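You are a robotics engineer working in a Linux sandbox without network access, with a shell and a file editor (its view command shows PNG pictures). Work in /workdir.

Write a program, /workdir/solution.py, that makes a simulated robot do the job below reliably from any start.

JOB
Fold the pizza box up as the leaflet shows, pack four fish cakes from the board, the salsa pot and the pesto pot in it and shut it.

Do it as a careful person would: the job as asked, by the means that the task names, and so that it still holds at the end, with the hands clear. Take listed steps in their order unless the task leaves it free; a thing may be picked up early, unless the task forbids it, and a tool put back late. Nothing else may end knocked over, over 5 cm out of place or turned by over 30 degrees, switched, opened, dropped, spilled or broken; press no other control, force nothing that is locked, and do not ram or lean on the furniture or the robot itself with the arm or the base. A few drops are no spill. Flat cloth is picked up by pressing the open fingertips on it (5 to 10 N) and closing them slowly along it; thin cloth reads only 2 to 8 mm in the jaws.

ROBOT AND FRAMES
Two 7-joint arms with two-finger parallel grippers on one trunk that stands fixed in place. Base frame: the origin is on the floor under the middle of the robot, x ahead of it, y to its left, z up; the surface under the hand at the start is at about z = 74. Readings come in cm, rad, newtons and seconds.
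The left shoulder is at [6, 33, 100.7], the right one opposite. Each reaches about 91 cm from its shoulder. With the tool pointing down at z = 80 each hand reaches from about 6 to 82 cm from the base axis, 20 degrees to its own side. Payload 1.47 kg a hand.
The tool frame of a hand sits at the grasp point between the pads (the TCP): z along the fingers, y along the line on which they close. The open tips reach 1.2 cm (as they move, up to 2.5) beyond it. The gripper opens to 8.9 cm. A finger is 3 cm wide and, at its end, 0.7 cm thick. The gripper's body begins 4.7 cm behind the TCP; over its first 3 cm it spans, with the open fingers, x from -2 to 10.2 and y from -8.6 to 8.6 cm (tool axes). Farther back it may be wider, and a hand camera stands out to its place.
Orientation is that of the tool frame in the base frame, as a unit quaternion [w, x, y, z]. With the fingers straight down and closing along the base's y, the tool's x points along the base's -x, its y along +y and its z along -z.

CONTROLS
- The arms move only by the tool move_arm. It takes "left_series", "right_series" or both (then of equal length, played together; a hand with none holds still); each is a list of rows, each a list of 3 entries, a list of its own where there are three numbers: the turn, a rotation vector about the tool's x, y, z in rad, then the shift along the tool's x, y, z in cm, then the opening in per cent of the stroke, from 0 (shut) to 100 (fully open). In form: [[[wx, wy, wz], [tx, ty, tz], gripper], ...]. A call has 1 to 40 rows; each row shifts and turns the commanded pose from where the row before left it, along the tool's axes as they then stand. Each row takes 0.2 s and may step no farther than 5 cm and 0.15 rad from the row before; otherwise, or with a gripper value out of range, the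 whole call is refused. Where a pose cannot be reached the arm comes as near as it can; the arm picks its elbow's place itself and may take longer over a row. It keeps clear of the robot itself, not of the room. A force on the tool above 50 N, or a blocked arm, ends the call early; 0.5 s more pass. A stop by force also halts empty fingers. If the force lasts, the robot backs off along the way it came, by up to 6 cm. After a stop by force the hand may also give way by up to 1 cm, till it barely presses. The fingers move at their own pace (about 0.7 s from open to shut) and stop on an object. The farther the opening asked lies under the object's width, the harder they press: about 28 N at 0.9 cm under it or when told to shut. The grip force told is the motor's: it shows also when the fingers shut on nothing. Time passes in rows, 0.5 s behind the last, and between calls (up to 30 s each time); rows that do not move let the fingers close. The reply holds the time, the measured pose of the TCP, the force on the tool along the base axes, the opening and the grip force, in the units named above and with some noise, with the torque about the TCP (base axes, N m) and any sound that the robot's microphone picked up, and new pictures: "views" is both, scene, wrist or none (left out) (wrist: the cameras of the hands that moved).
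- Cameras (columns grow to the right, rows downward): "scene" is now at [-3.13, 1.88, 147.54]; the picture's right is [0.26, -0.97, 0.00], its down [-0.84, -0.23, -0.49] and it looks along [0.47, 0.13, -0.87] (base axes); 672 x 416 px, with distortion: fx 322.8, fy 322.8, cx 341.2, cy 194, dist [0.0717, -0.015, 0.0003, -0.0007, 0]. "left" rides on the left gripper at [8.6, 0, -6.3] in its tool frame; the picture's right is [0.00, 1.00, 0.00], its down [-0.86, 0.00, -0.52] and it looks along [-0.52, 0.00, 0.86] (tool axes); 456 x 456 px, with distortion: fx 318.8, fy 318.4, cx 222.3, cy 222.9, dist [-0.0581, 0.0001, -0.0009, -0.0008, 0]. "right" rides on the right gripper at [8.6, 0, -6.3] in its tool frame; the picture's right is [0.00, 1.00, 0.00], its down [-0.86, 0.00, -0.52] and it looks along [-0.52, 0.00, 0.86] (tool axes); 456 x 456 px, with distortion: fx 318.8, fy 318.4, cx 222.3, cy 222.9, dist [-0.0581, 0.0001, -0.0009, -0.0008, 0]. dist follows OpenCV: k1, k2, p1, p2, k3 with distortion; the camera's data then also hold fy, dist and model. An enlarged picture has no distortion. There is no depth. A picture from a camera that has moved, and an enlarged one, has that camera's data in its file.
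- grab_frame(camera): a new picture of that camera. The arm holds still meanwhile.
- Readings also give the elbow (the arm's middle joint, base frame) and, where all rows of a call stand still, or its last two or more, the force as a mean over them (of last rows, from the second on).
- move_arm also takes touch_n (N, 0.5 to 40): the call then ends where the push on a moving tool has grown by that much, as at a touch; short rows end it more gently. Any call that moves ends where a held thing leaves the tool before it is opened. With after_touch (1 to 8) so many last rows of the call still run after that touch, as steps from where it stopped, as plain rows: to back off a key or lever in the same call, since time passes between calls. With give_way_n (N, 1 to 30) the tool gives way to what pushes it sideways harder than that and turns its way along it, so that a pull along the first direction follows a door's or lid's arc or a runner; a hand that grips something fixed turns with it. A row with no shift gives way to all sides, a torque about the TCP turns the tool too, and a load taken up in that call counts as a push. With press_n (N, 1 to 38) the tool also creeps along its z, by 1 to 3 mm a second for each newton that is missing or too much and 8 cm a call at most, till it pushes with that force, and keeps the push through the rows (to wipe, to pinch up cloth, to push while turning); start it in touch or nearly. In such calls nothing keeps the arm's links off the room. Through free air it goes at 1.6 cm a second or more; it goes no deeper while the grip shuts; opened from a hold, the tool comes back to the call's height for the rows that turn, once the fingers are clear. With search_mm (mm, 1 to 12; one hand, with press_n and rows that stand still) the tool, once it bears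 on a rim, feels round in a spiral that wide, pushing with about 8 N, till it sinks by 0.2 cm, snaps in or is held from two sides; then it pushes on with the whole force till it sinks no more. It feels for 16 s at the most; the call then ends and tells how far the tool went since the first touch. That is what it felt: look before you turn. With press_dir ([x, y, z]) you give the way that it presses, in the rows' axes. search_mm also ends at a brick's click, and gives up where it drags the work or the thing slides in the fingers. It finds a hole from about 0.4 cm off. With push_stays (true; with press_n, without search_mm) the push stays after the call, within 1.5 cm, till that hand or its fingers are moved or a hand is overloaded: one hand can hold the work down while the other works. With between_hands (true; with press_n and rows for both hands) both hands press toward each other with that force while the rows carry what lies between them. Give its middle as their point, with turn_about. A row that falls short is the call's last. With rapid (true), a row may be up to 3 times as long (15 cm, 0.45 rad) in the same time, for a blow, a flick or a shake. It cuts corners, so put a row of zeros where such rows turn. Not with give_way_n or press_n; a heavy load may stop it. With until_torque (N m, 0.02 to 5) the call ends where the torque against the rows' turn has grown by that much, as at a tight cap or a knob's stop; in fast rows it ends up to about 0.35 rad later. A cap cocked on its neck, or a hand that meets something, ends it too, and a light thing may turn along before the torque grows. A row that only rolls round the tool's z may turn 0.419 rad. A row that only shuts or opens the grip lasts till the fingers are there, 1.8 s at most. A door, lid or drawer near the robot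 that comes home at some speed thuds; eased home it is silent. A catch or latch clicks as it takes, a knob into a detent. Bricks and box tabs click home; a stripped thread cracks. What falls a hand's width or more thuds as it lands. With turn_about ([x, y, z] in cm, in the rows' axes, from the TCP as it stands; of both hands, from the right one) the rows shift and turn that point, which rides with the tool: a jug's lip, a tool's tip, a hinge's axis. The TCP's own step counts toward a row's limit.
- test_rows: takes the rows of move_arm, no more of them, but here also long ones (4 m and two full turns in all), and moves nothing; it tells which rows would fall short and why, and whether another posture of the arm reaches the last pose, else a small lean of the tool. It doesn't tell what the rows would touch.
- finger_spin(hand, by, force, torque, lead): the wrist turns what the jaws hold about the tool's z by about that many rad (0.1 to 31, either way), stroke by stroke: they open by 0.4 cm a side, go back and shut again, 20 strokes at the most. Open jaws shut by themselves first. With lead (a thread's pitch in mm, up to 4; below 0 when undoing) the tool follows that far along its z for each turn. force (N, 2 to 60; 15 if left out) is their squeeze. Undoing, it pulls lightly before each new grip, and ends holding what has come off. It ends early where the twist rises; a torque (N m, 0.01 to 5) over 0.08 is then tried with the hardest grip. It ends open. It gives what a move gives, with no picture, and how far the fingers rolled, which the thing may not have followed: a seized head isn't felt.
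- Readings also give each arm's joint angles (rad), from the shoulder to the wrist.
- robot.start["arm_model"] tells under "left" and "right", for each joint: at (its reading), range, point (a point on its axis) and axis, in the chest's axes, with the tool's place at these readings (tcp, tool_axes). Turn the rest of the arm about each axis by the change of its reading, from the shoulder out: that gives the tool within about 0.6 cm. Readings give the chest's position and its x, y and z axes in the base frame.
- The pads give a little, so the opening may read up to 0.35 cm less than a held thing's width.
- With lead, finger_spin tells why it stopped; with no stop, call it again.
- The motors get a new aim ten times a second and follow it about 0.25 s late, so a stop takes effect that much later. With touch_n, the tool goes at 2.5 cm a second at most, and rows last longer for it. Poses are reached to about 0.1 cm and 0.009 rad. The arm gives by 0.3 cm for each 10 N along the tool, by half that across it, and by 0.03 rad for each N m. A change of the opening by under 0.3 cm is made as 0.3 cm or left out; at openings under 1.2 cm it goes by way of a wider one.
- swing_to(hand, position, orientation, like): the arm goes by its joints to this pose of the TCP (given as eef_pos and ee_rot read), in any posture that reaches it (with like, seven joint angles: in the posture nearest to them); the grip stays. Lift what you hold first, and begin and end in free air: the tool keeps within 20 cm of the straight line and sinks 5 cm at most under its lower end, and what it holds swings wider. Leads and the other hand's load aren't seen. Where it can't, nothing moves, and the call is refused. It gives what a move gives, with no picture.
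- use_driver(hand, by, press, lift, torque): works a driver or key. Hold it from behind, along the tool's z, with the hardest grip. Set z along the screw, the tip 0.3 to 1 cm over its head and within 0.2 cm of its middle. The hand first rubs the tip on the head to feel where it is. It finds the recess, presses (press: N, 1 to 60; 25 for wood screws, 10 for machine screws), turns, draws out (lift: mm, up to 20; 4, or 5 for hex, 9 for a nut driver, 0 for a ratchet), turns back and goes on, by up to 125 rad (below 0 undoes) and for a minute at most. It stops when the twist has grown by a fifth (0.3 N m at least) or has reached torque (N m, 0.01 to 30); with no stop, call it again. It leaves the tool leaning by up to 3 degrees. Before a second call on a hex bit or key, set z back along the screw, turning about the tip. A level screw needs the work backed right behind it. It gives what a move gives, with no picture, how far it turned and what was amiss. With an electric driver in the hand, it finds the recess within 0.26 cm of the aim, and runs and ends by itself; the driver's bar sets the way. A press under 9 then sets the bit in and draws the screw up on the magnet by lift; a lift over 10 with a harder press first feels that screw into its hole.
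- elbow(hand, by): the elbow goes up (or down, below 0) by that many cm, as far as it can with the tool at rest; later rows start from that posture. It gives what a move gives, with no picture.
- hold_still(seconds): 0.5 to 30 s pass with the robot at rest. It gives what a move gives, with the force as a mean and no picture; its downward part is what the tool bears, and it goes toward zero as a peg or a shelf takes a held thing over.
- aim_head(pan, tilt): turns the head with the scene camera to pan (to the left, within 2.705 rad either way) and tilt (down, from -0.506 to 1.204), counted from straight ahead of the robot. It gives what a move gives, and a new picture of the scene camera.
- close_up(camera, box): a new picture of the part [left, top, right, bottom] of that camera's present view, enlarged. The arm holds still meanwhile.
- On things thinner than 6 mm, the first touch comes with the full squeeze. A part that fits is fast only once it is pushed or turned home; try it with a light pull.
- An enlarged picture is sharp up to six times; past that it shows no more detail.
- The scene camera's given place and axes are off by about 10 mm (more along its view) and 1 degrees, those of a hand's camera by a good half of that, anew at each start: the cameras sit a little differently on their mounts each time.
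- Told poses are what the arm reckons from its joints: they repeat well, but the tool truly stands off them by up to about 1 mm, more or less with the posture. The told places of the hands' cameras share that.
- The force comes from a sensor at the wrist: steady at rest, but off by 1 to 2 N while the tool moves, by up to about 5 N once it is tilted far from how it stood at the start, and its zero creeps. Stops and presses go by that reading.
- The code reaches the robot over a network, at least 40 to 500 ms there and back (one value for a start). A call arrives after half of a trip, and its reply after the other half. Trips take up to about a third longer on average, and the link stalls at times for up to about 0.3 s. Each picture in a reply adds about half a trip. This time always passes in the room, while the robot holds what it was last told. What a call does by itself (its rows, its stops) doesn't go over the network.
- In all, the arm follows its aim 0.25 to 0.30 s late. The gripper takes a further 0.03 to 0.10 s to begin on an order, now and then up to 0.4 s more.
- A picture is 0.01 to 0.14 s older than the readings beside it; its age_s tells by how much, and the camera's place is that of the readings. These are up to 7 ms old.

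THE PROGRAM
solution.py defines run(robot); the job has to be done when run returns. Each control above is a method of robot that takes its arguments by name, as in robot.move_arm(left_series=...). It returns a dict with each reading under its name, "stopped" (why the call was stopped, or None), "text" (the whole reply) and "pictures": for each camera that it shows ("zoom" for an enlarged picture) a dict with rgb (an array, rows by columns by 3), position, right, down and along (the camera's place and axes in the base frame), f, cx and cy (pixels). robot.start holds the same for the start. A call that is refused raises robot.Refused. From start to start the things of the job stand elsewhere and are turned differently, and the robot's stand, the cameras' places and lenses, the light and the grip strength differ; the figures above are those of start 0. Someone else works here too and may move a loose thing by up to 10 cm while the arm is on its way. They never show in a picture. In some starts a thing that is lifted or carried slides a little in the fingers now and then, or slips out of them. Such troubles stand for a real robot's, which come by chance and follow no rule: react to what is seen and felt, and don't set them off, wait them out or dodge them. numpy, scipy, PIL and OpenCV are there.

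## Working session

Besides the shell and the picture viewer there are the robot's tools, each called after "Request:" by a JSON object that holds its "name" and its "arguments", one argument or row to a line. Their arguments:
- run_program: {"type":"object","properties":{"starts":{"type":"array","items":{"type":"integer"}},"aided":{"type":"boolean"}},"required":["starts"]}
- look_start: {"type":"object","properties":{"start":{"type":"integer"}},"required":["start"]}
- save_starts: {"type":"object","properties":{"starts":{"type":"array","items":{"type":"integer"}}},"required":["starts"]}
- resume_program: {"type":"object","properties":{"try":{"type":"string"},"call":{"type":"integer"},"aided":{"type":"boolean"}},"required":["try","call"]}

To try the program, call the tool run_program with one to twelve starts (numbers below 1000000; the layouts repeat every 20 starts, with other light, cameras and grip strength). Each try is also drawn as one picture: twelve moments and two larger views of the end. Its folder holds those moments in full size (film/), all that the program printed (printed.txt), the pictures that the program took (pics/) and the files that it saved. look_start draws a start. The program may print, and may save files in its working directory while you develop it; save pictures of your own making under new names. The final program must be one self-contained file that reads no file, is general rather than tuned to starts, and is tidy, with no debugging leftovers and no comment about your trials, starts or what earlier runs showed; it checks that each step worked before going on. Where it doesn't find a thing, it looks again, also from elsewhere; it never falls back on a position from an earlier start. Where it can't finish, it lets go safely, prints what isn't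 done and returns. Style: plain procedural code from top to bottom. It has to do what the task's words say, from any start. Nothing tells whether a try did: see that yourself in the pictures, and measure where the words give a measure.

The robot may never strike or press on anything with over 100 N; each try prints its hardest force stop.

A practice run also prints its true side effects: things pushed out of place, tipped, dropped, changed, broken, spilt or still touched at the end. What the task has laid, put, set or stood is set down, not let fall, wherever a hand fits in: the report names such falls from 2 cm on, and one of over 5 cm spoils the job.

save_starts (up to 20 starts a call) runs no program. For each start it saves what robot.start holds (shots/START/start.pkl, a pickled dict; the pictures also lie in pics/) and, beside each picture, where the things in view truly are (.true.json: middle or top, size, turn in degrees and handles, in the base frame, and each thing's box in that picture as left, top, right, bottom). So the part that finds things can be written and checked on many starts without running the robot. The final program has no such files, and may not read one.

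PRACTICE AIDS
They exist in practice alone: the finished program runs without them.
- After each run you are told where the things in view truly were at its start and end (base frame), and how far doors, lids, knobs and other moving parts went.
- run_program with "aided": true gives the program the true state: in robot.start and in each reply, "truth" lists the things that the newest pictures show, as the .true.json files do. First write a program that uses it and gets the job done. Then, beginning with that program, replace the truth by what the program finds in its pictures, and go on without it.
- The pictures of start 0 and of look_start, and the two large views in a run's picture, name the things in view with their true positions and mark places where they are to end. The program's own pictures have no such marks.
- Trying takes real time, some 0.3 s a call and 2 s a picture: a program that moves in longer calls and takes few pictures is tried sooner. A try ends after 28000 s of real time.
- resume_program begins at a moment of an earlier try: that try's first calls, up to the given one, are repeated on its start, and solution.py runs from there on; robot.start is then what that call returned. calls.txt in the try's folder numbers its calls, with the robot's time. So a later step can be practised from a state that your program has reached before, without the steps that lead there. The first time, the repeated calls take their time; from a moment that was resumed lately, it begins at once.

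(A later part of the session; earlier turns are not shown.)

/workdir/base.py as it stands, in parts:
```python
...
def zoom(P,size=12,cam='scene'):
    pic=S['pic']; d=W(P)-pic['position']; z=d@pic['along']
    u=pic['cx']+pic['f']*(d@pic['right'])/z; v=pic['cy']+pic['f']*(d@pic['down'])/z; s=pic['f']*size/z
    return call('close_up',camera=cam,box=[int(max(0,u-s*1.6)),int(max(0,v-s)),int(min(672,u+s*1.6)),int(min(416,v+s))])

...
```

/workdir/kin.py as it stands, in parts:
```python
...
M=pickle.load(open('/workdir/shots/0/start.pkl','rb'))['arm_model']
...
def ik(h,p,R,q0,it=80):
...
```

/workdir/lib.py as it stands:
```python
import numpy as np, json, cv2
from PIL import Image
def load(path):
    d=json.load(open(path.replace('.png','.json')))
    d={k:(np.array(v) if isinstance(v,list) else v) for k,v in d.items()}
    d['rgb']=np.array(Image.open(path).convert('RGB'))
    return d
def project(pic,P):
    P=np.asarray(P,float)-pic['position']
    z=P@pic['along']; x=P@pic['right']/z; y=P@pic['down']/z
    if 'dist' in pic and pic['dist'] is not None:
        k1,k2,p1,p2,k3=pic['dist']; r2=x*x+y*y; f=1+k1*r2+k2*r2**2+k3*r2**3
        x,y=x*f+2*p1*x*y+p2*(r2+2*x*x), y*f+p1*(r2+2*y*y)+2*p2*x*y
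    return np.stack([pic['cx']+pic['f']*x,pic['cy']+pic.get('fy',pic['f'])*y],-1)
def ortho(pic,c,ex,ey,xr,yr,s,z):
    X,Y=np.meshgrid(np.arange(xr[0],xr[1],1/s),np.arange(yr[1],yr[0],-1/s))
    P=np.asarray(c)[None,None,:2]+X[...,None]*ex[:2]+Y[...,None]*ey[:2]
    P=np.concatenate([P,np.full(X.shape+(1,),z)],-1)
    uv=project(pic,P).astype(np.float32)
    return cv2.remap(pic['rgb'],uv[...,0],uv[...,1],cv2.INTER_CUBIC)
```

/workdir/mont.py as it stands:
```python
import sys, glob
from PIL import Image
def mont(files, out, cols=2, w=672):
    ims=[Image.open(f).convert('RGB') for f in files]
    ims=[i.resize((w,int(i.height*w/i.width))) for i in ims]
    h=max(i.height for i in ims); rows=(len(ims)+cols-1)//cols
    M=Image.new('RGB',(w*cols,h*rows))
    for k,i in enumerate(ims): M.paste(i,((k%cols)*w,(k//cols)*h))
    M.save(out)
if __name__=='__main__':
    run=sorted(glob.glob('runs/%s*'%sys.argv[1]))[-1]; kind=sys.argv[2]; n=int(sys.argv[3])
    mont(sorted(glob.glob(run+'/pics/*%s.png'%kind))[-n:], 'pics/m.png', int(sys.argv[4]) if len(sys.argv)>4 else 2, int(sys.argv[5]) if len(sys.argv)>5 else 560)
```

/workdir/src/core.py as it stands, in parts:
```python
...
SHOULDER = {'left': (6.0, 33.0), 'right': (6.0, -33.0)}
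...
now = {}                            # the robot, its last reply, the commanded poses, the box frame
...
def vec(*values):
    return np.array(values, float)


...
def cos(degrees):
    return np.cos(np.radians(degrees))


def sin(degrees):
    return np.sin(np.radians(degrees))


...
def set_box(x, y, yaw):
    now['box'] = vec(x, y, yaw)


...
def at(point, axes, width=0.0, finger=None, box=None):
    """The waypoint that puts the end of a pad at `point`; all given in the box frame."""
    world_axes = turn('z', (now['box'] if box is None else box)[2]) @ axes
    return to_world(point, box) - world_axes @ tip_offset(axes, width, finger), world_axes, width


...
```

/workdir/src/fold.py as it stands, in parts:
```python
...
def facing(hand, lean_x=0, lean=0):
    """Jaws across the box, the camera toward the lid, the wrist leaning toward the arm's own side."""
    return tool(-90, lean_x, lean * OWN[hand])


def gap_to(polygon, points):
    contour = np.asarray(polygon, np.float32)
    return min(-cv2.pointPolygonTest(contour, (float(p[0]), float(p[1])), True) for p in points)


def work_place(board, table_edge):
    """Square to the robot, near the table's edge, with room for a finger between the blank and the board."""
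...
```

Request:
{"name": "run_program", "arguments": {
  "starts": [15,4,13],
  "aided": true
}}

```text
start 15: the program crashed; ended at 14 s after 13 calls; force stops 0; side effects: none; picture: runs/055_start15/film.png
truly, at the start (base frame, cm): pizza box middle [55.7, -19.2, 74.1], turned -177.0 degrees; fish cake middle [67.0, 23.5, 76.2], turned -7.0 degrees; pizza box inside top [55.7, -19.4, 74.3], turned -177.0 degrees; fish cake middle [55.2, 25.8, 76.2], turned 43.0 degrees; fish cake middle [59.8, 18.8, 76.2], turned 93.0 degrees; fish cake middle [62.4, 30.5, 76.2], turned -57.0 degrees; salsa pot middle [47.7, 20.8, 76.5], turned 123.0 degrees; pesto pot middle [52.3, 13.8, 76.5], turned 143.0 degrees; pizza box right front ear middle [42.9, -7.7, 74.1], turned to -0.0 degrees (shut 90.0, open 0.0); pizza box right side middle [43.6, -20.0, 74.1], turned to 0.0 degrees (shut 90.0, open 0.0); pizza box front wall middle [54.9, -7.2, 74.1], turned to -0.0 degrees (shut 90.0, open 0.0); pizza box wall top middle [54.8, -4.4, 74.1], turned to -0.0 degrees (shut 90.0, open 0.0); pizza box inner wall middle [54.6, -1.8, 74.1], turned to 0.0 degrees (shut 90.0, open 0.0); pizza box right back ear middle [44.3, -32.0, 74.1], turned to 0.0 degrees (shut 90.0, open 0.0); board middle [57.3, 22.2, 74.6], turned 123.0 degrees; pizza box back wall middle [56.4, -31.3, 74.1], turned to -0.0 degrees (shut 90.0, open 0.0)
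truly, at the end (base frame, cm): pizza box middle [55.7, -19.2, 74.1], turned -177.0 degrees; fish cake middle [67.0, 23.5, 76.2], turned -7.0 degrees; pizza box inside top [55.7, -19.4, 74.3], turned -177.0 degrees; fish cake middle [59.8, 18.8, 76.2], turned 93.0 degrees; pesto pot middle [52.3, 13.8, 76.5], turned 143.0 degrees; pizza box front wall middle [54.9, -7.2, 74.1], turned to -0.0 degrees (shut 90.0, open 0.0); pizza box wall top middle [54.8, -4.4, 74.1], turned to -0.0 degrees (shut 90.0, open 0.0); pizza box inner wall middle [54.6, -1.8, 74.1], turned to 0.0 degrees (shut 90.0, open 0.0); pizza box lid flap middle [57.7, -53.9, 74.1], turned to 0.0 degrees (shut 90.0, open 0.0); pizza box left front ear middle [67.0, -6.3, 74.1], turned to -0.0 degrees (shut 90.0, open 0.0); pizza box left side middle [67.7, -18.5, 74.1], turned to 0.0 degrees (shut 90.0, open 0.0); pizza box right front ear middle [42.9, -7.7, 74.1], turned to -0.0 degrees (shut 90.0, open 0.0); pizza box right side middle [43.6, -20.0, 74.1], turned to 0.0 degrees (shut 90.0, open 0.0); pizza box back wall middle [56.4, -31.3, 74.1], turned to -0.0 degrees (shut 90.0, open 0.0); pizza box lid middle [57.1, -42.8, 74.1], turned to 0.0 degrees (shut 90.0, open 0.0); pizza box left back ear middle [68.4, -30.5, 74.1], turned to 0.0 degrees (shut 90.0, open 0.0)
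truly, parts that move: pizza box right front ear turns from 90 (shut) to 0 (open) degrees: -0 at the start, -0 to -0 on the way, -0 at the end; pizza box right side turns from 90 (shut) to 0 (open) degrees: 0 at the start, 0 to 0 on the way, 0 at the end; pizza box front wall turns from 90 (shut) to 0 (open) degrees: -0 at the start, -0 to -0 on the way, -0 at the end; pizza box wall top turns from 90 (shut) to 0 (open) degrees: -0 at the start, -0 to -0 on the way, -0 at the end; pizza box inner wall turns from 90 (shut) to 0 (open) degrees: 0 at the start, 0 to 0 on the way, 0 at the end; pizza box right back ear turns from 90 (shut) to 0 (open) degrees: 0 at the start, 0 to 0 on the way, 0 at the end; pizza box back wall turns from 90 (shut) to 0 (open) degrees: -0 at the start, -0 to -0 on the way, -0 at the end; pizza box lid flap turns from 90 (shut) to 0 (open) degrees: 0 at the start, 0 to 0 on the way, 0 at the end
  ! 13 left hand out of reach, approached as far as the arm can: row 5 (row 5: the arm is stretched; short by 0.5 cm and 0.07 rad)
Traceback (most recent call last):
  File "solution.py", line 668, in run
    travel({'left':at(p,tool(roll),STROKE)},settle=2)
    ~~~~~~^^^^^^^^^^^^^^^^^^^^^^^^^^^^^^^^^^^^^^^^^^^
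  File "solution.py", line 209, in travel
    return move(ways, step=4.9, swing=0.149, **options)
  File "solution.py", line 294, in move
    return _move(ways, **k)
  File "solution.py", line 163, in move
    raise Trouble(why)
<run_path>.Trouble: a pose is out of reach

start 4: the program crashed; ended at 16 s after 11 calls; force stops 0; side effects: none; picture: runs/055_start4/film.png
truly, at the start (base frame, cm): pizza box middle [50.4, -31.0, 74.1], turned -177.0 degrees; fish cake middle [55.0, 1.9, 76.2], turned -167.0 degrees; pizza box inside top [50.4, -31.2, 74.3], turned -177.0 degrees; fish cake middle [61.7, -3.2, 76.2], turned 143.0 degrees; fish cake middle [60.2, 8.7, 76.2], turned -67.0 degrees; fish cake middle [66.9, 3.6, 76.2], turned -117.0 degrees; salsa pot middle [72.4, 10.8, 76.5], turned -37.0 degrees; pesto pot middle [65.7, 15.8, 76.5], turned -17.0 degrees; pizza box back wall middle [51.0, -43.1, 74.1], turned to -0.0 degrees (shut 90.0, open 0.0); pizza box right side middle [38.3, -31.7, 74.1], turned to 0.0 degrees (shut 90.0, open 0.0); pizza box left side middle [62.4, -30.3, 74.1], turned to 0.0 degrees (shut 90.0, open 0.0); pizza box front wall middle [49.7, -18.9, 74.1], turned to -0.0 degrees (shut 90.0, open 0.0); pizza box right back ear middle [39.0, -43.7, 74.1], turned to 0.0 degrees (shut 90.0, open 0.0); pizza box wall top middle [49.6, -16.2, 74.1], turned to -0.0 degrees (shut 90.0, open 0.0); pizza box left back ear middle [63.1, -42.4, 74.1], turned to 0.0 degrees (shut 90.0, open 0.0); pizza box right front ear middle [37.7, -19.4, 74.1], turned to -0.0 degrees (shut 90.0, open 0.0)
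truly, at the end (base frame, cm): pizza box middle [50.4, -31.0, 74.1], turned -177.0 degrees; fish cake middle [55.0, 1.9, 76.2], turned -167.0 degrees; pizza box inside top [50.4, -31.2, 74.3], turned -177.0 degrees; fish cake middle [61.7, -3.2, 76.2], turned 143.0 degrees; fish cake middle [60.2, 8.7, 76.2], turned -67.0 degrees; fish cake middle [66.9, 3.6, 76.2], turned -117.0 degrees; salsa pot middle [72.4, 10.8, 76.5], turned -37.0 degrees; pesto pot middle [65.7, 15.8, 76.5], turned -17.0 degrees; pizza box front wall middle [49.7, -18.9, 74.1], turned to -0.0 degrees (shut 90.0, open 0.0); pizza box wall top middle [49.6, -16.2, 74.1], turned to -0.0 degrees (shut 90.0, open 0.0); pizza box inner wall middle [49.4, -13.5, 74.1], turned to 0.0 degrees (shut 90.0, open 0.0); pizza box lid flap middle [52.3, -65.7, 74.1], turned to 0.0 degrees (shut 90.0, open 0.0); pizza box right front ear middle [37.7, -19.4, 74.1], turned to -0.0 degrees (shut 90.0, open 0.0); pizza box left front ear middle [61.8, -18.1, 74.1], turned to -0.0 degrees (shut 90.0, open 0.0); pizza box right side middle [38.3, -31.7, 74.1], turned to 0.0 degrees (shut 90.0, open 0.0); pizza box left side middle [62.4, -30.3, 74.1], turned to 0.0 degrees (shut 90.0, open 0.0)
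truly, parts that move: pizza box back wall turns from 90 (shut) to 0 (open) degrees: -0 at the start, -0 to -0 on the way, -0 at the end; pizza box right side turns from 90 (shut) to 0 (open) degrees: 0 at the start, 0 to 0 on the way, 0 at the end; pizza box left side turns from 90 (shut) to 0 (open) degrees: 0 at the start, 0 to 0 on the way, 0 at the end; pizza box front wall turns from 90 (shut) to 0 (open) degrees: -0 at the start, -0 to -0 on the way, -0 at the end; pizza box right back ear turns from 90 (shut) to 0 (open) degrees: 0 at the start, 0 to 0 on the way, 0 at the end; pizza box wall top turns from 90 (shut) to 0 (open) degrees: -0 at the start, -0 to -0 on the way, -0 at the end; pizza box left back ear turns from 90 (shut) to 0 (open) degrees: 0 at the start, 0 to 0 on the way, 0 at the end; pizza box right front ear turns from 90 (shut) to 0 (open) degrees: -0 at the start, -0 to -0 on the way, -0 at the end
  ! 11 left hand out of reach, approached as far as the arm can: row 11 (row 11: the arm is stretched; short by 1.7 cm and 0.122 rad)
Traceback (most recent call last):
  File "solution.py", line 668, in run
    travel({'left':at(p,tool(roll),STROKE)},settle=2)
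    ~~~~~~^^^^^^^^^^^^^^^^^^^^^^^^^^^^^^^^^^^^^^^^^^^
  File "solution.py", line 209, in travel
    return move(ways, step=4.9, swing=0.149, **options)
  File "solution.py", line 294, in move
    return _move(ways, **k)
  File "solution.py", line 163, in move
    raise Trouble(why)
<run_path>.Trouble: a pose is out of reach

start 13: the program ran to its end; ended at 24 s after 16 calls; force stops 0; side effects: none; picture: runs/055_start13/film.png
truly, at the start (base frame, cm): pizza box middle [44.5, -9.5, 74.1], turned 162.0 degrees; fish cake middle [60.6, 14.3, 76.2], turned -72.0 degrees; pizza box inside top [44.4, -9.7, 74.3], turned 162.0 degrees; fish cake middle [65.0, 21.5, 76.2], turned -122.0 degrees; fish cake middle [53.3, 18.8, 76.2], turned 28.0 degrees; fish cake middle [57.7, 26.0, 76.2], turned -22.0 degrees; salsa pot middle [50.0, 30.7, 76.5], turned 58.0 degrees; pesto pot middle [45.6, 23.6, 76.5], turned 78.0 degrees; board middle [55.3, 22.5, 74.6], turned 58.0 degrees; pizza box back wall middle [40.8, -21.1, 74.1], turned to -0.0 degrees (shut 90.0, open 0.0); pizza box left side middle [56.0, -13.2, 74.1], turned to 0.0 degrees (shut 90.0, open 0.0); pizza box right side middle [33.0, -5.9, 74.1], turned to 0.0 degrees (shut 90.0, open 0.0); pizza box left back ear middle [52.3, -24.6, 74.1], turned to 0.0 degrees (shut 90.0, open 0.0); pizza box front wall middle [48.1, 2.0, 74.1], turned to -0.0 degrees (shut 90.0, open 0.0); pizza box right back ear middle [29.4, -17.4, 74.1], turned to 0.0 degrees (shut 90.0, open 0.0); pizza box wall top middle [48.9, 4.6, 74.1], turned to -0.0 degrees (shut 90.0, open 0.0)
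truly, at the end (base frame, cm): pizza box middle [44.5, -9.5, 74.1], turned 162.0 degrees; fish cake middle [60.6, 14.3, 76.2], turned -72.0 degrees; pizza box inside top [44.4, -9.7, 74.3], turned 162.0 degrees; fish cake middle [65.0, 21.5, 76.2], turned -122.0 degrees; fish cake middle [53.3, 18.8, 76.2], turned 28.0 degrees; fish cake middle [57.7, 26.0, 76.2], turned -22.0 degrees; salsa pot middle [50.0, 30.7, 76.5], turned 58.0 degrees; pesto pot middle [45.6, 23.6, 76.5], turned 78.0 degrees; pizza box back wall middle [40.8, -21.1, 74.1], turned to -0.0 degrees (shut 90.0, open 0.0); pizza box lid flap middle [34.0, -42.7, 74.1], turned to 0.0 degrees (shut 90.0, open 0.0); pizza box right back ear middle [29.4, -17.4, 74.1], turned to 0.0 degrees (shut 90.0, open 0.0); pizza box left back ear middle [52.3, -24.6, 74.1], turned to 0.0 degrees (shut 90.0, open 0.0); pizza box right side middle [33.0, -5.9, 74.1], turned to 0.0 degrees (shut 90.0, open 0.0); pizza box left side middle [56.0, -13.2, 74.1], turned to 0.0 degrees (shut 90.0, open 0.0); pizza box lid middle [37.3, -32.1, 74.1], turned to 0.0 degrees (shut 90.0, open 0.0); pizza box right lid wing middle [26.7, -29.0, 74.1], turned to 0.0 degrees (shut 90.0, open 0.0)
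truly, parts that move: pizza box back wall turns from 90 (shut) to 0 (open) degrees: -0 at the start, -0 to -0 on the way, -0 at the end; pizza box left side turns from 90 (shut) to 0 (open) degrees: 0 at the start, 0 to 0 on the way, 0 at the end; pizza box right side turns from 90 (shut) to 0 (open) degrees: 0 at the start, 0 to 0 on the way, 0 at the end; pizza box left back ear turns from 90 (shut) to 0 (open) degrees: 0 at the start, 0 to 0 on the way, 0 at the end; pizza box front wall turns from 90 (shut) to 0 (open) degrees: -0 at the start, -0 to -0 on the way, -0 at the end; pizza box right back ear turns from 90 (shut) to 0 (open) degrees: 0 at the start, 0 to 0 on the way, 0 at the end; pizza box wall top turns from 90 (shut) to 0 (open) degrees: -0 at the start, -0 to -0 on the way, -0 at the end; pizza box lid flap turns from 90 (shut) to 0 (open) degrees: 0 at the start, 0 to 0 on the way, 0 at the end
[ 44.5  -9.5 -18. ]
```

```bash
cd /workdir && ls runs/055_start13/pics/*.png && cat > ov.py <<'EOF'
from lib import *
import glob
F=sorted(glob.glob('runs/055_start13/pics/*zoom.png'))
a=np.radians(-18); ex=np.array([np.cos(a),np.sin(a),0]); ey=np.array([-np.sin(a),np.cos(a),0])
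outs=[]
for f,yr in zip(F[:3][::-1],((0,22),(-19,0),(-39,-19))):
    p=load(f); outs.append(ortho(p,(44.5,-9.5),ex,ey,(-17,17),yr,30,74.3))
im=np.concatenate(outs,0); im=np.ascontiguousarray(np.rot90(im))
Image.fromarray(im).save('pics/m.png')
EOF
python3 ov.py
```

```text
runs/055_start13/pics/000_left.png
runs/055_start13/pics/000_right.png
runs/055_start13/pics/000_scene.png
runs/055_start13/pics/003_scene.png
runs/055_start13/pics/004_scene.png
runs/055_start13/pics/005_zoom.png
runs/055_start13/pics/006_scene.png
runs/055_start13/pics/007_zoom.png
runs/055_start13/pics/008_scene.png
runs/055_start13/pics/009_zoom.png
runs/055_start13/pics/010_scene.png
runs/055_start13/pics/011_zoom.png
runs/055_start13/pics/013_left.png
runs/055_start13/pics/016_left.png
runs/055_start13/pics/018_left.png
```

View /workdir/pics/m.png

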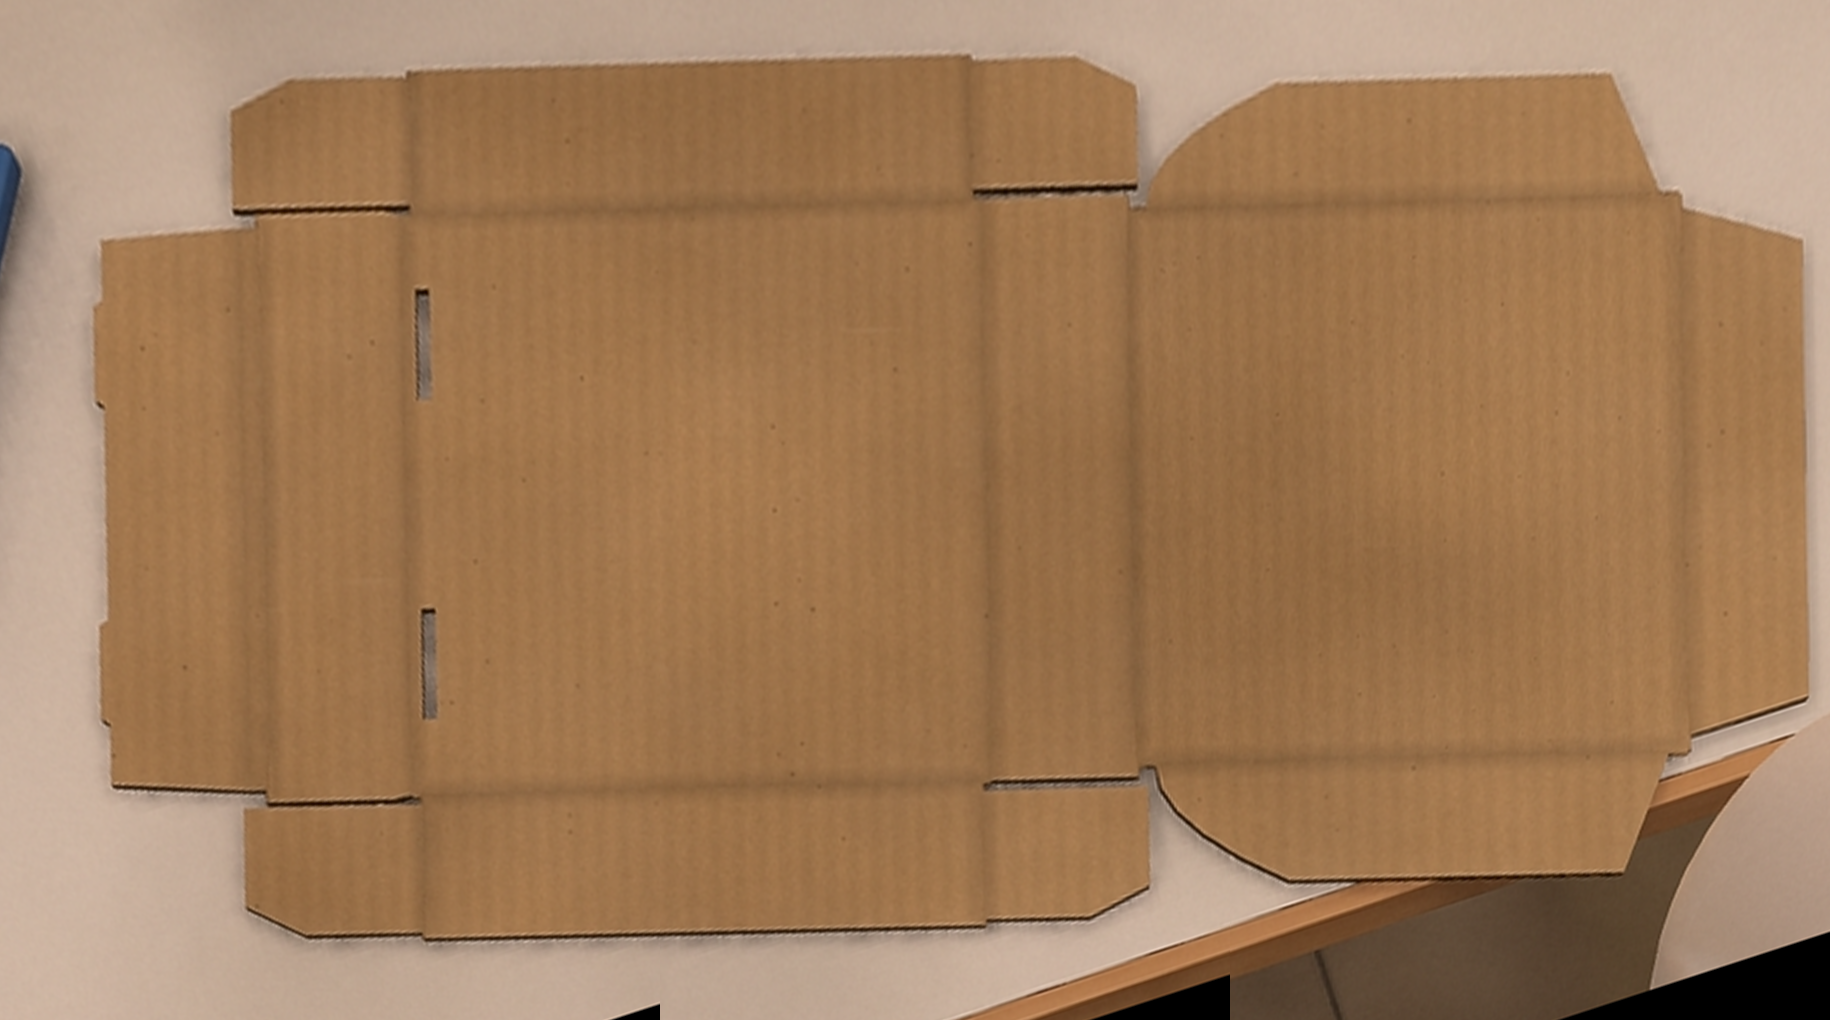

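```bash
cd /workdir && python3 - <<'EOF'
import json,glob,numpy as np,collections
D=collections.defaultdict(list);S={}
for s in range(20):
    A={}
    for f in glob.glob('shots/%d/pics/*.true.json'%s):
        T=json.load(open(f)); T=T if isinstance(T,list) else T.get('things',T)
        A.update({t['name']:t for t in T})
    b=A['pizza box']; a=np.radians(b['yaw']-180); R=np.array([[np.cos(a),np.sin(a)],[-np.sin(a),np.cos(a)]])
    for n,t in A.items():
        if 'pizza box ' in n and 'centre' in t: D[n].append(R@(np.array(t['centre'][:2])-b['centre'][:2])); S[n]=t.get('size')
for n in sorted(D): print(n,len(D[n]),np.round(np.mean(D[n],0),2),S[n])
# traced corners
P=dict(inner=[(101,241),(112,785)],innerroot=[(255,229),(266,789)],fear_out=[(231,110),(246,907)],fear_ch=[(289,80),(307,932)],side_f=[(407,72),(424,935)],side_b=[(971,55),(986,924)],bear_ch=[(1076,58),(1091,914)],bear_out=[(1136,86),(1149,884)],
 wing0=[(1147,193),(1157,767)],wing1=[(1276,84),(1288,878)],wing2=[(1611,74),(1623,871)],wing3=[(1658,191),(1669,753)],lidend=[(1680,191),(1690,751)],flap0=[(1682,208),(1691,734)],flap1=[(1802,240),(1809,694)],fw=[(257,215),(268,799)],bw=[(1128,197),(1139,775)])
c=np.mean(P['side_f']+P['side_b'],0); u=np.mean(P['flap1'],0)-np.mean(P['inner'],0); u/=np.linalg.norm(u)
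for k,v in P.items(): v=np.array(v,float); print(k, round(np.linalg.norm(v[0]-v[1])/60,2), round(-(v.mean(0)-c)@u/30,2))
EOF
```

```text
pizza box back wall 13 [ -0.02 -12.08] None
pizza box front wall 20 [ 0.   12.08] None
pizza box inner wall 17 [ 0.02 17.49] None
pizza box left back ear 7 [ 12.03 -12.06] None
pizza box left front ear 12 [12.07 12.22] None
pizza box left side 16 [12.06 -0.03] None
pizza box lid 1 [ -0.09 -23.64] None
pizza box right back ear 8 [-12.04 -12.05] None
pizza box right front ear 16 [-12.04  12.26] None
pizza box right side 16 [-12.07   0.  ] None
pizza box wall top 20 [1.000e-02 1.481e+01] None
inner 9.07 19.69
innerroot 9.34 14.56
fear_out 13.29 15.29
fear_ch 14.2 13.3
side_f 14.39 9.39
side_b 14.49 -9.39
bear_ch 14.27 -12.89
bear_out 13.3 -14.85
wing0 9.57 -15.18
wing1 13.23 -19.51
wing2 13.28 -30.68
wing3 9.37 -32.23
lidend 9.33 -32.94
flap0 8.77 -32.99
flap1 7.57 -36.96
fw 9.74 14.49
bw 9.64 -14.55
```

```bash
cd /workdir && cat > col.py <<'EOF'
from lib import *
import json,glob
def patch(p,P,r=1):
    u,v=np.round(project(p,P)).astype(int)
    if not (r<=u<p['rgb'].shape[1]-r and r<=v<p['rgb'].shape[0]-r): return None
    return p['rgb'][v-r:v+r+1,u-r:u+r+1].reshape(-1,3).astype(float).mean(0)
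for s in range(0,20,2):
    p=load('shots/%d/pics/000_scene.png'%s); T=json.load(open('shots/%d/pics/000_scene.true.json'%s)); T=T if isinstance(T,list) else T['things']; d={t['name']:t for t in T}
    im=p['rgb'].reshape(-1,3).astype(float); w=np.median(im[im[:,2]>np.percentile(im[:,2],70)],0)
    out='%2d white %s'%(s,w.astype(int))
    for n,P in (('card',d['pizza box']['centre']),('cake',np.array(d['fish cake']['centre'])+(0,0,1))):
        c=patch(p,P)/w; out+=' %s rg %.2f gb %.2f v %.2f'%(n,np.log(c[0]/c[1]),np.log(c[1]/c[2]),c.max())
    print(out)
for f in sorted(glob.glob('runs/055_start13/pics/01[368]_left.png')+glob.glob('runs/050*/pics/*left.png'))[1:]:
    im=load(f)['rgb'].reshape(-1,3).astype(float); print(f,np.median(im[im[:,2]>np.percentile(im[:,2],85)],0))
from mont import mont
mont(sorted(glob.glob('runs/055_start13/pics/01[368]_left.png'))+sorted(glob.glob('runs/050*/pics/*left.png'))[-5:],'pics/m.png',4,456)
EOF
python3 col.py
```

```text
 0 white [179 171 154] card rg 0.19 gb 0.33 v 0.79 cake rg 0.50 gb 1.01 v 0.79
 2 white [187 189 181] card rg 0.18 gb 0.35 v 0.69 cake rg 0.47 gb 0.85 v 0.72
 4 white [213 196 176] card rg 0.18 gb 0.31 v 0.80 cake rg 0.45 gb 0.74 v 0.75
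 6 white [185 179 172] card rg 0.19 gb 0.32 v 0.77 cake rg 0.50 gb 0.87 v 0.74
 8 white [203 194 188] card rg 0.20 gb 0.31 v 0.69 cake rg 0.14 gb 0.11 v 0.74
10 white [186 181 165] card rg 0.18 gb 0.33 v 0.76 cake rg 0.45 gb 0.74 v 0.72
12 white [205 202 191] card rg 0.19 gb 0.33 v 0.78 cake rg -0.01 gb -0.23 v 0.39
14 white [187 175 149] card rg 0.20 gb 0.37 v 0.67 cake rg 0.47 gb 0.97 v 0.86
16 white [183 173 154] card rg 0.20 gb 0.39 v 0.67 cake rg 0.42 gb 0.75 v 0.76
18 white [216 209 194] card rg 0.19 gb 0.36 v 0.70 cake rg -0.54 gb -0.50 v 0.59
runs/050_start0/pics/313_left.png [182. 171. 153.]
runs/050_start0/pics/335_left.png [184. 171. 153.]
runs/050_start0/pics/360_left.png [186. 174. 155.]
runs/055_start13/pics/013_left.png [250. 247. 236.]
runs/055_start13/pics/016_left.png [229. 226. 216.]
runs/055_start13/pics/018_left.png [254. 254. 244.]
```

View /workdir/pics/m.png

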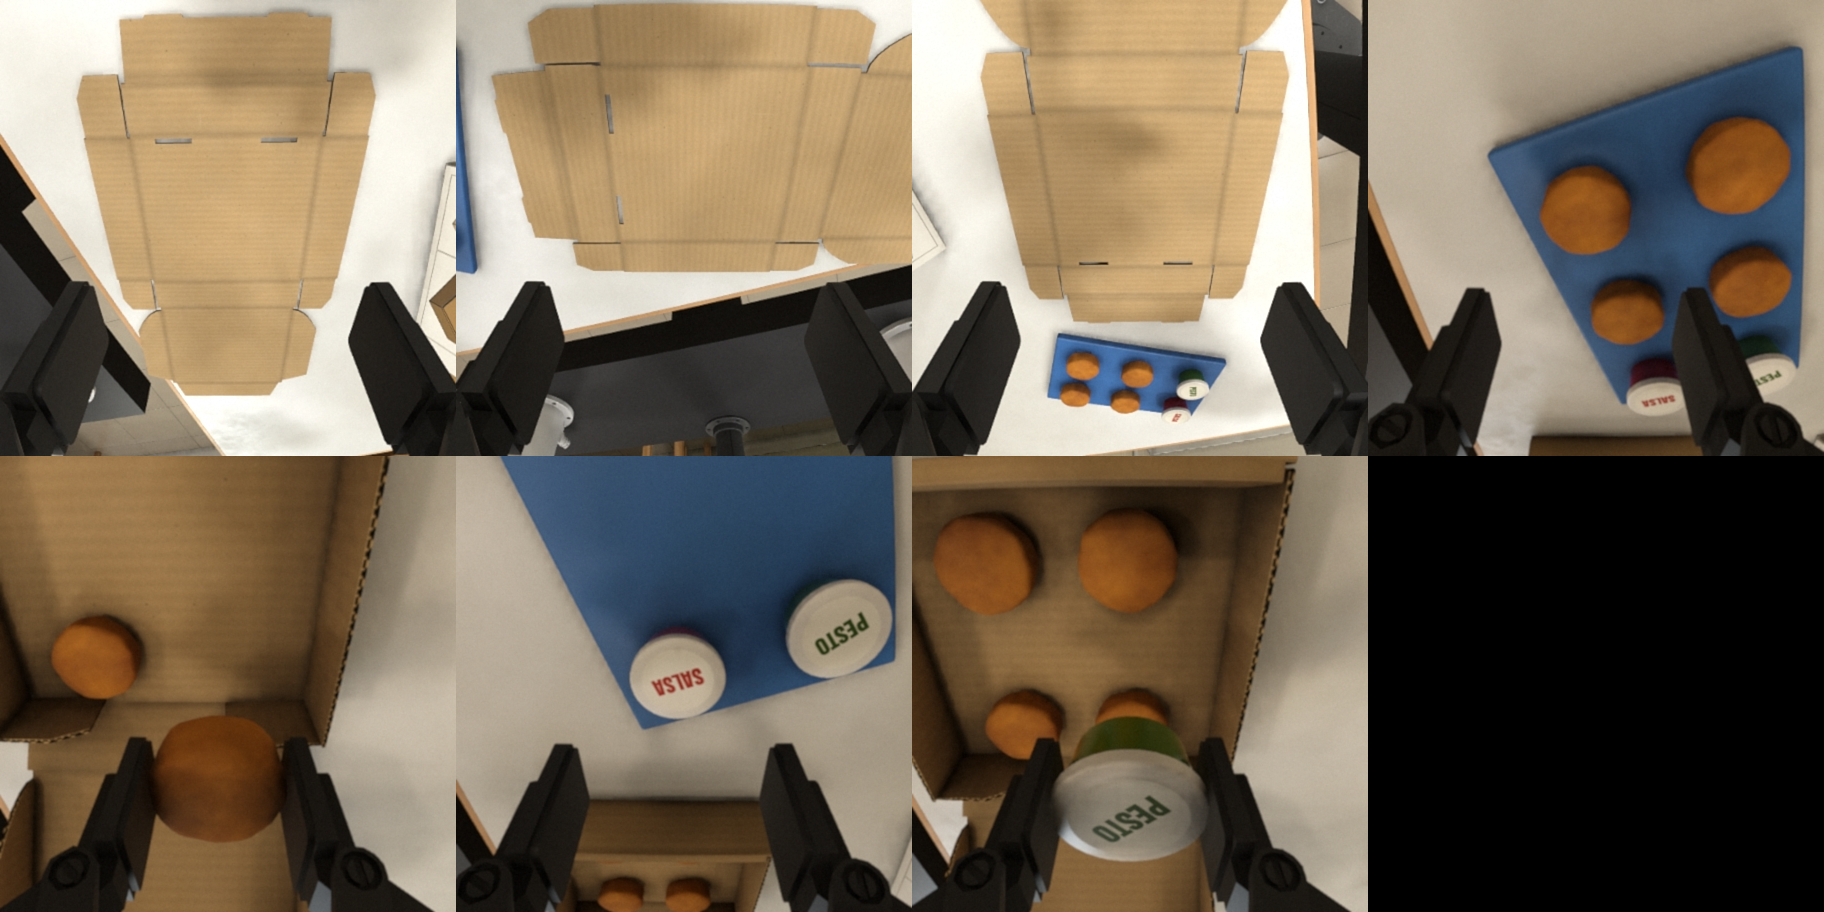

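```bash
cd /workdir && cat kin.py | head -60; python3 - <<'EOF'
import pickle,numpy as np
st=pickle.load(open('/workdir/shots/0/start.pkl','rb')); m=st['arm_model']['left']
for j in m['joints']: print(j)
print({k:v for k,v in m.items() if k!='joints'})
EOF
grep -h "short by" runs/*/log.txt | cut -c1-200 | head
```

```text
import numpy as np,pickle
from scipy.spatial.transform import Rotation as Rot
M=pickle.load(open('/workdir/shots/0/start.pkl','rb'))['arm_model']
def rot(a,t):
    K=np.array([[0,-a[2],a[1]],[a[2],0,-a[0]],[-a[1],a[0],0]]); return np.eye(3)+np.sin(t)*K+(1-np.cos(t))*K@K
def fk(h,q):
    m=M[h]; R=np.eye(3); t=np.array([0,0,100.7]); P=[];Ax=[]
    for i in range(7):
        a=np.array(m['axis'][i]); a/=np.linalg.norm(a); p=np.array(m['point'][i])
        P.append(R@p+t); Ax.append(R@a)
        Ri=rot(a,q[i]-m['at'][i]); t=t+R@(p-Ri@p); R=R@Ri
    return R@np.array(m['tcp'])+t,R@np.array(m['tool_axes']).T,np.array(P),np.array(Ax)
def ik(h,p,R,q0,it=80):
    q=np.array(q0,float); lo,hi=np.array(M[h]['range']).T
    for _ in range(it):
        t,Rt,P,Ax=fk(h,q)
        e=np.r_[(p-t)/30,Rot.from_matrix(R@Rt.T).as_rotvec()]
        if np.linalg.norm(e)<1e-4: break
        J=np.vstack([np.cross(Ax,t-P).T/30,Ax.T])
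        dq=J.T@np.linalg.solve(J@J.T+1e-3*np.eye(6),e)
        q=np.clip(q+dq*min(1,0.3/np.abs(dq).max()),lo+0.02,hi-0.02)
    return q,np.linalg.norm(e)*30
left hand out of reach, approached as far as the arm can: row 12 (row 12: joint 7 at its end (1 is at the shoulder); short by 1.6 cm and 0.07 rad)
left hand out of reach, approached as far as the arm can: row 2 (row 2: the arm is stretched; short by 1.3 cm and 0.035 rad)
left hand out of reach, approached as far as the arm can: row 1 (row 1: the arm would meet the other arm; short by 2.9 cm and 0.105 rad)
left hand out of reach, approached as far as the arm can: row 1 (row 1: the arm would meet the other arm; short by 3.4 cm and 0.122 rad)
left hand out of reach, approached as far as the arm can: row 1 (row 1: the arm would meet the other arm; short by 1.8 cm and 0.052 rad)
left hand out of reach, approached as far as the arm can: row 1 (row 1: the arm would meet the other arm; short by 3.3 cm and 0.105 rad)
left hand out of reach, approached as far as the arm can: row 1 (row 1: the arm would meet the other arm; short by 3.3 cm and 0.122 rad)
left hand out of reach, approached as far as the arm can: row 1 (row 1: the arm would meet the other arm; short by 3.4 cm and 0.122 rad)
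left hand out of reach, approached as far as the arm can: row 1 (row 1: the arm would meet the other arm; short by 3.7 cm and 0.14 rad)
left hand out of reach, approached as far as the arm can: row 1 (row 1: the arm would meet the other arm; short by 3.4 cm and 0.122 rad)Traceback (most recent call last):
  File "<stdin>", line 3, in <module>
KeyError: 'joints'
```

```bash
cd /workdir && python3 - <<'EOF'
from kin import *
np.set_printoptions(precision=2,suppress=True)
m=M['left']
for k in ('at','range','point','axis','tcp','tool_axes'): print(k,np.array(m[k]).tolist())
P=np.array(m['point']); print(np.linalg.norm(np.diff(P,axis=0),axis=1), np.linalg.norm(P-np.array(m['tcp']),axis=1))
def turn(a,d): return Rot.from_euler(a,d,degrees=True).as_matrix()
def tool(c,lx=0,ly=0): return turn('y',lx)@turn('x',-ly)@turn('z',c)@np.diag([1.,-1,-1])
# farthest tip distance along bearing -55 for several tool poses
for name,R in (('-90 upright',tool(-90)),('0 upright',tool(0)),('90',tool(90)),('-90 lean18',tool(-90,0,18)),('-90 -12,0',tool(-90,-12,0)),('-90 -16,28',tool(-90,-16,28)),('-90 -16,40',tool(-90,-16,40)),('0 lean42',tool(0,0,42))):
    q=np.array(m['at']);best=0
    for d in np.arange(50,95,1.):
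        tip=np.array([6+d*np.cos(np.radians(-55)),33+d*np.sin(np.radians(-55)),74.3]); p=tip-R[:,2]*2.4
        q2,e=ik('left',p,R,q,200)
        if e<0.05: q=q2;best=d;w=p-R[:,2]*20
        elif best: break
    print(name,best,q, np.linalg.norm(w-(6,33,100.7)))
EOF
```

```text
at [-0.9067, -0.32934, 0.51679, 2.0628, 0.16371, 1.37026, 2.69618]
range [[-3.05433, 3.05433], [-2.02458, 2.05949], [-3.05433, 3.05433], [-0.05236, 3.15905], [-3.05433, 3.05433], [-1.65806, 3.10669], [-3.05433, 3.05433]]
point [[6.0, 33.0, 0.0], [6.0, 33.0, 0.0], [0.16, 25.54, 27.73], [4.86, 27.34, 29.2], [37.06, 41.34, 29.87], [37.06, 41.34, 29.87], [43.91, 44.62, 20.17]]
axis [[0.0, 0.0, -1.0], [-0.7875, 0.6163, 0.0], [0.1994, 0.2547, -0.9462], [-0.3965, 0.904, 0.1598], [-0.884, -0.4229, 0.1992], [-0.4316, 0.9021, 0.0001], [0.0001, -0.0001, 1.0]]
tcp [43.91, 44.63, 5.19]
tool_axes [[-1.0, -0.0008, 0.0001], [-0.0008, 1.0, 0.0001], [-0.0001, 0.0001, -1.0]]
[ 0.   29.3   5.24 35.12  0.   12.32] [39.99 39.99 52.79 48.99 25.82 25.82 14.98]Traceback (most recent call last):
  File "<stdin>", line 16, in <module>
NameError: name 'w' is not defined
```

```bash
cd /workdir && python3 - <<'EOF'
import glob,re,numpy as np
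from scipy.spatial.transform import Rotation as Rot
out=[];mx=[]
for f in glob.glob('runs/*/log.txt'):
    for blk in open(f).read().split('\n# '):
        for h,S in (('left',(6,33,100.7)),('right',(6,-33,100.7))):
            m=re.search(h+r'_eef_pos: (\[.*\])',blk); r=re.search(h+r'_ee_rot: (\[.*\])',blk); j=re.search(h+r'_joint angles: (\[.*\])',blk)
            if not (m and r and j): continue
            p=np.array(eval(m.group(1))); w,x,y,z=eval(r.group(1)); Z=Rot.from_quat([x,y,z,w]).as_matrix()[:,2]
            d=S-(p-24.7*Z); a=d@Z; rr=np.linalg.norm(d-a*Z); L=np.hypot(rr-7.6,a)
            if 'stretched' in blk and h+' hand out' in blk: out.append((f[5:8],h,round(L,1),eval(j.group(1))[3]))
            else: mx.append((round(L,1),f[5:8],h,eval(j.group(1))[3]))
print(out); print(sorted(set(mx))[-8:])
EOF
```

```text
[('017', 'left', np.float64(64.8), 0.483), ('055', 'left', np.float64(64.9), 0.431), ('055', 'left', np.float64(64.9), 0.424)]
[(np.float64(64.8), '017', 'left', 0.475), (np.float64(64.8), '017', 'left', 0.478), (np.float64(64.8), '017', 'left', 0.482), (np.float64(64.8), '017', 'left', 0.485), (np.float64(64.8), '017', 'left', 0.487), (np.float64(64.8), '017', 'left', 0.497), (np.float64(64.8), '017', 'left', 0.499), (np.float64(64.9), '017', 'left', 0.478)]
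```

```bash
cd /workdir && cat > reach.py <<'EOF'
import json,glob,numpy as np,cv2
exec(open('src/core.py').read()); exec(open('src/fold.py').read())
now['table']=74
EDGE = [19,18,29,18,35,23,19,28,22,24,19,24,25,25,29,24,29,30,19,18]
def things(s):
    A=[]
    for f in glob.glob('shots/%d/pics/*.true.json'%s):
        T=json.load(open(f)); A+=T if isinstance(T,list) else T['things']
    return A
def board(s):
    A=things(s); it={tuple(t['centre']):t for t in A if 'cake' in t['name'] or 'pot' in t['name']}
    b=[t for t in A if t['name']=='board']
    if b: c,yaw=b[0]['centre'],b[0]['yaw']
    else: c=np.mean(list(it),0); yaw=[t for t in A if t['name']=='salsa pot'][0]['yaw']
    return (vec((8.5,13.5,0),(-8.5,13.5,0),(-8.5,-13.5,0),(8.5,-13.5,0))@turn('z',yaw).T+c)[:,:2], np.array(list(it))
def L(h,wp):
    p,R,_=wp; Z=R[:,2]; d=vec(*SHOULDER[h],100.7)-(p-24.7*Z); a=d@Z; return np.hypot(np.linalg.norm(d-a*Z)-7.6,a)
if __name__=='__main__':
  for s in range(20):
    B,it=board(s); g=work_place(B,EDGE[s]); set_box(*g)
    a=[L('left',w) for w in (at((-4,-1.5,0),facing('left',-12,18)),at((-15.5,1.5,0),facing('left',-3),8.9,(-1,0,0)),at((-6.3,1.5,2),facing('left',-12),2.5,(-1,0,0)),at((13.6,13,9),facing('left')),at((7.2,7.2,2.2),facing('left'),5,(-1,0,0)),at((0,7,1),tool(0)))]
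    x=max(EDGE[s]+15.5,37); y=-6
    rim=np.concatenate([np.linspace((-10.5,10.5),(10.5,10.5),12),np.linspace((-10.5,10.5),(-10.5,-10),12),np.linspace((-3,15),(3,15),4)])
    while gap_to(B,rim+(x,y))<1 or gap_to(it[:,:2][cv2.convexHull(it[:,:2].astype(np.float32),returnPoints=False).ravel()],[(x,y+20)])<4: y-=.5
    set_box(x,y,0)
    b=[L('left',w) for w in (at((-14.2,-24,3),facing('left',-4.5),6.3,(-1,0,0)),at((-6.2,-24,1),facing('left',-12),2.5,(-1,0,0)),at((-3,-22,1),facing('left',-16,28)))]
    print(s,g[:2],np.round(a),(x,y),np.round(b),'items',round(max(L('left',at((*p[:2],6),tool(90),box=(0,0,0))) for p in it)))
EOF
python3 reach.py
```

```text
0 [ 37.  -14.5] [39. 42. 43. 50. 50. 43.] (37, -6) [58. 59. 47.] items 36
1 [ 36. -21.] [45. 48. 48. 53. 54. 48.] (37, -12.0) [64. 64. 52.] items 40
2 [ 47. -15.] [45. 47. 48. 58. 58. 50.] (44.5, -6) [60. 61. 50.] items 46
3 [ 36.  -14.5] [39. 42. 42. 49. 49. 43.] (37, -7.0) [59. 60. 48.] items 41
4 [ 53.  -32.5] [63. 65. 66. 73. 74. 67.] (50.5, -20.5) [76. 77. 66.] items 63
5 [ 41. -14.] [41. 43. 44. 53. 52. 46.] (38.5, -6) [58. 59. 47.] items 47
6 [ 37.  -21.5] [45. 49. 49. 54. 55. 49.] (37, -8.5) [60. 61. 49.] items 44
7 [ 46.  -16.5] [46. 48. 49. 58. 58. 51.] (43.5, -6) [60. 61. 50.] items 61
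8 [ 40.  -15.5] [42. 44. 45. 53. 53. 46.] (37.5, -6) [58. 59. 47.] items 53
9 [ 42. -16.] [43. 45. 46. 55. 54. 48.] (39.5, -7.5) [60. 61. 49.] items 47
10 [ 37. -16.] [40. 43. 44. 51. 51. 45.] (37, -6) [58. 59. 47.] items 43
11 [ 42. -17.] [44. 46. 47. 55. 55. 49.] (39.5, -6) [59. 59. 48.] items 44
12 [ 43. -17.] [44. 47. 48. 56. 56. 49.] (40.5, -6) [59. 60. 48.] items 59
13 [ 43. -14.] [42. 44. 45. 54. 54. 47.] (40.5, -6) [59. 60. 48.] items 53
14 [ 47.  -27.5] [55. 58. 59. 65. 66. 60.] (44.5, -20.0) [74. 74. 63.] items 52
15 [ 42.  -14.5] [42. 44. 45. 54. 53. 47.] (39.5, -6) [59. 59. 48.] items 55
16 [ 47. -14.] [44. 46. 47. 58. 57. 50.] (44.5, -6) [60. 61. 50.] items 56
17 [ 48. -17.] [47. 49. 50. 60. 60. 53.] (45.5, -6) [61. 62. 51.] items 52
18 [ 37. -14.] [39. 42. 42. 49. 49. 43.] (37, -6) [58. 59. 47.] items 47
19 [ 36. -14.] [38. 41. 42. 49. 49. 42.] (37, -6) [58. 59. 47.] items 42
```

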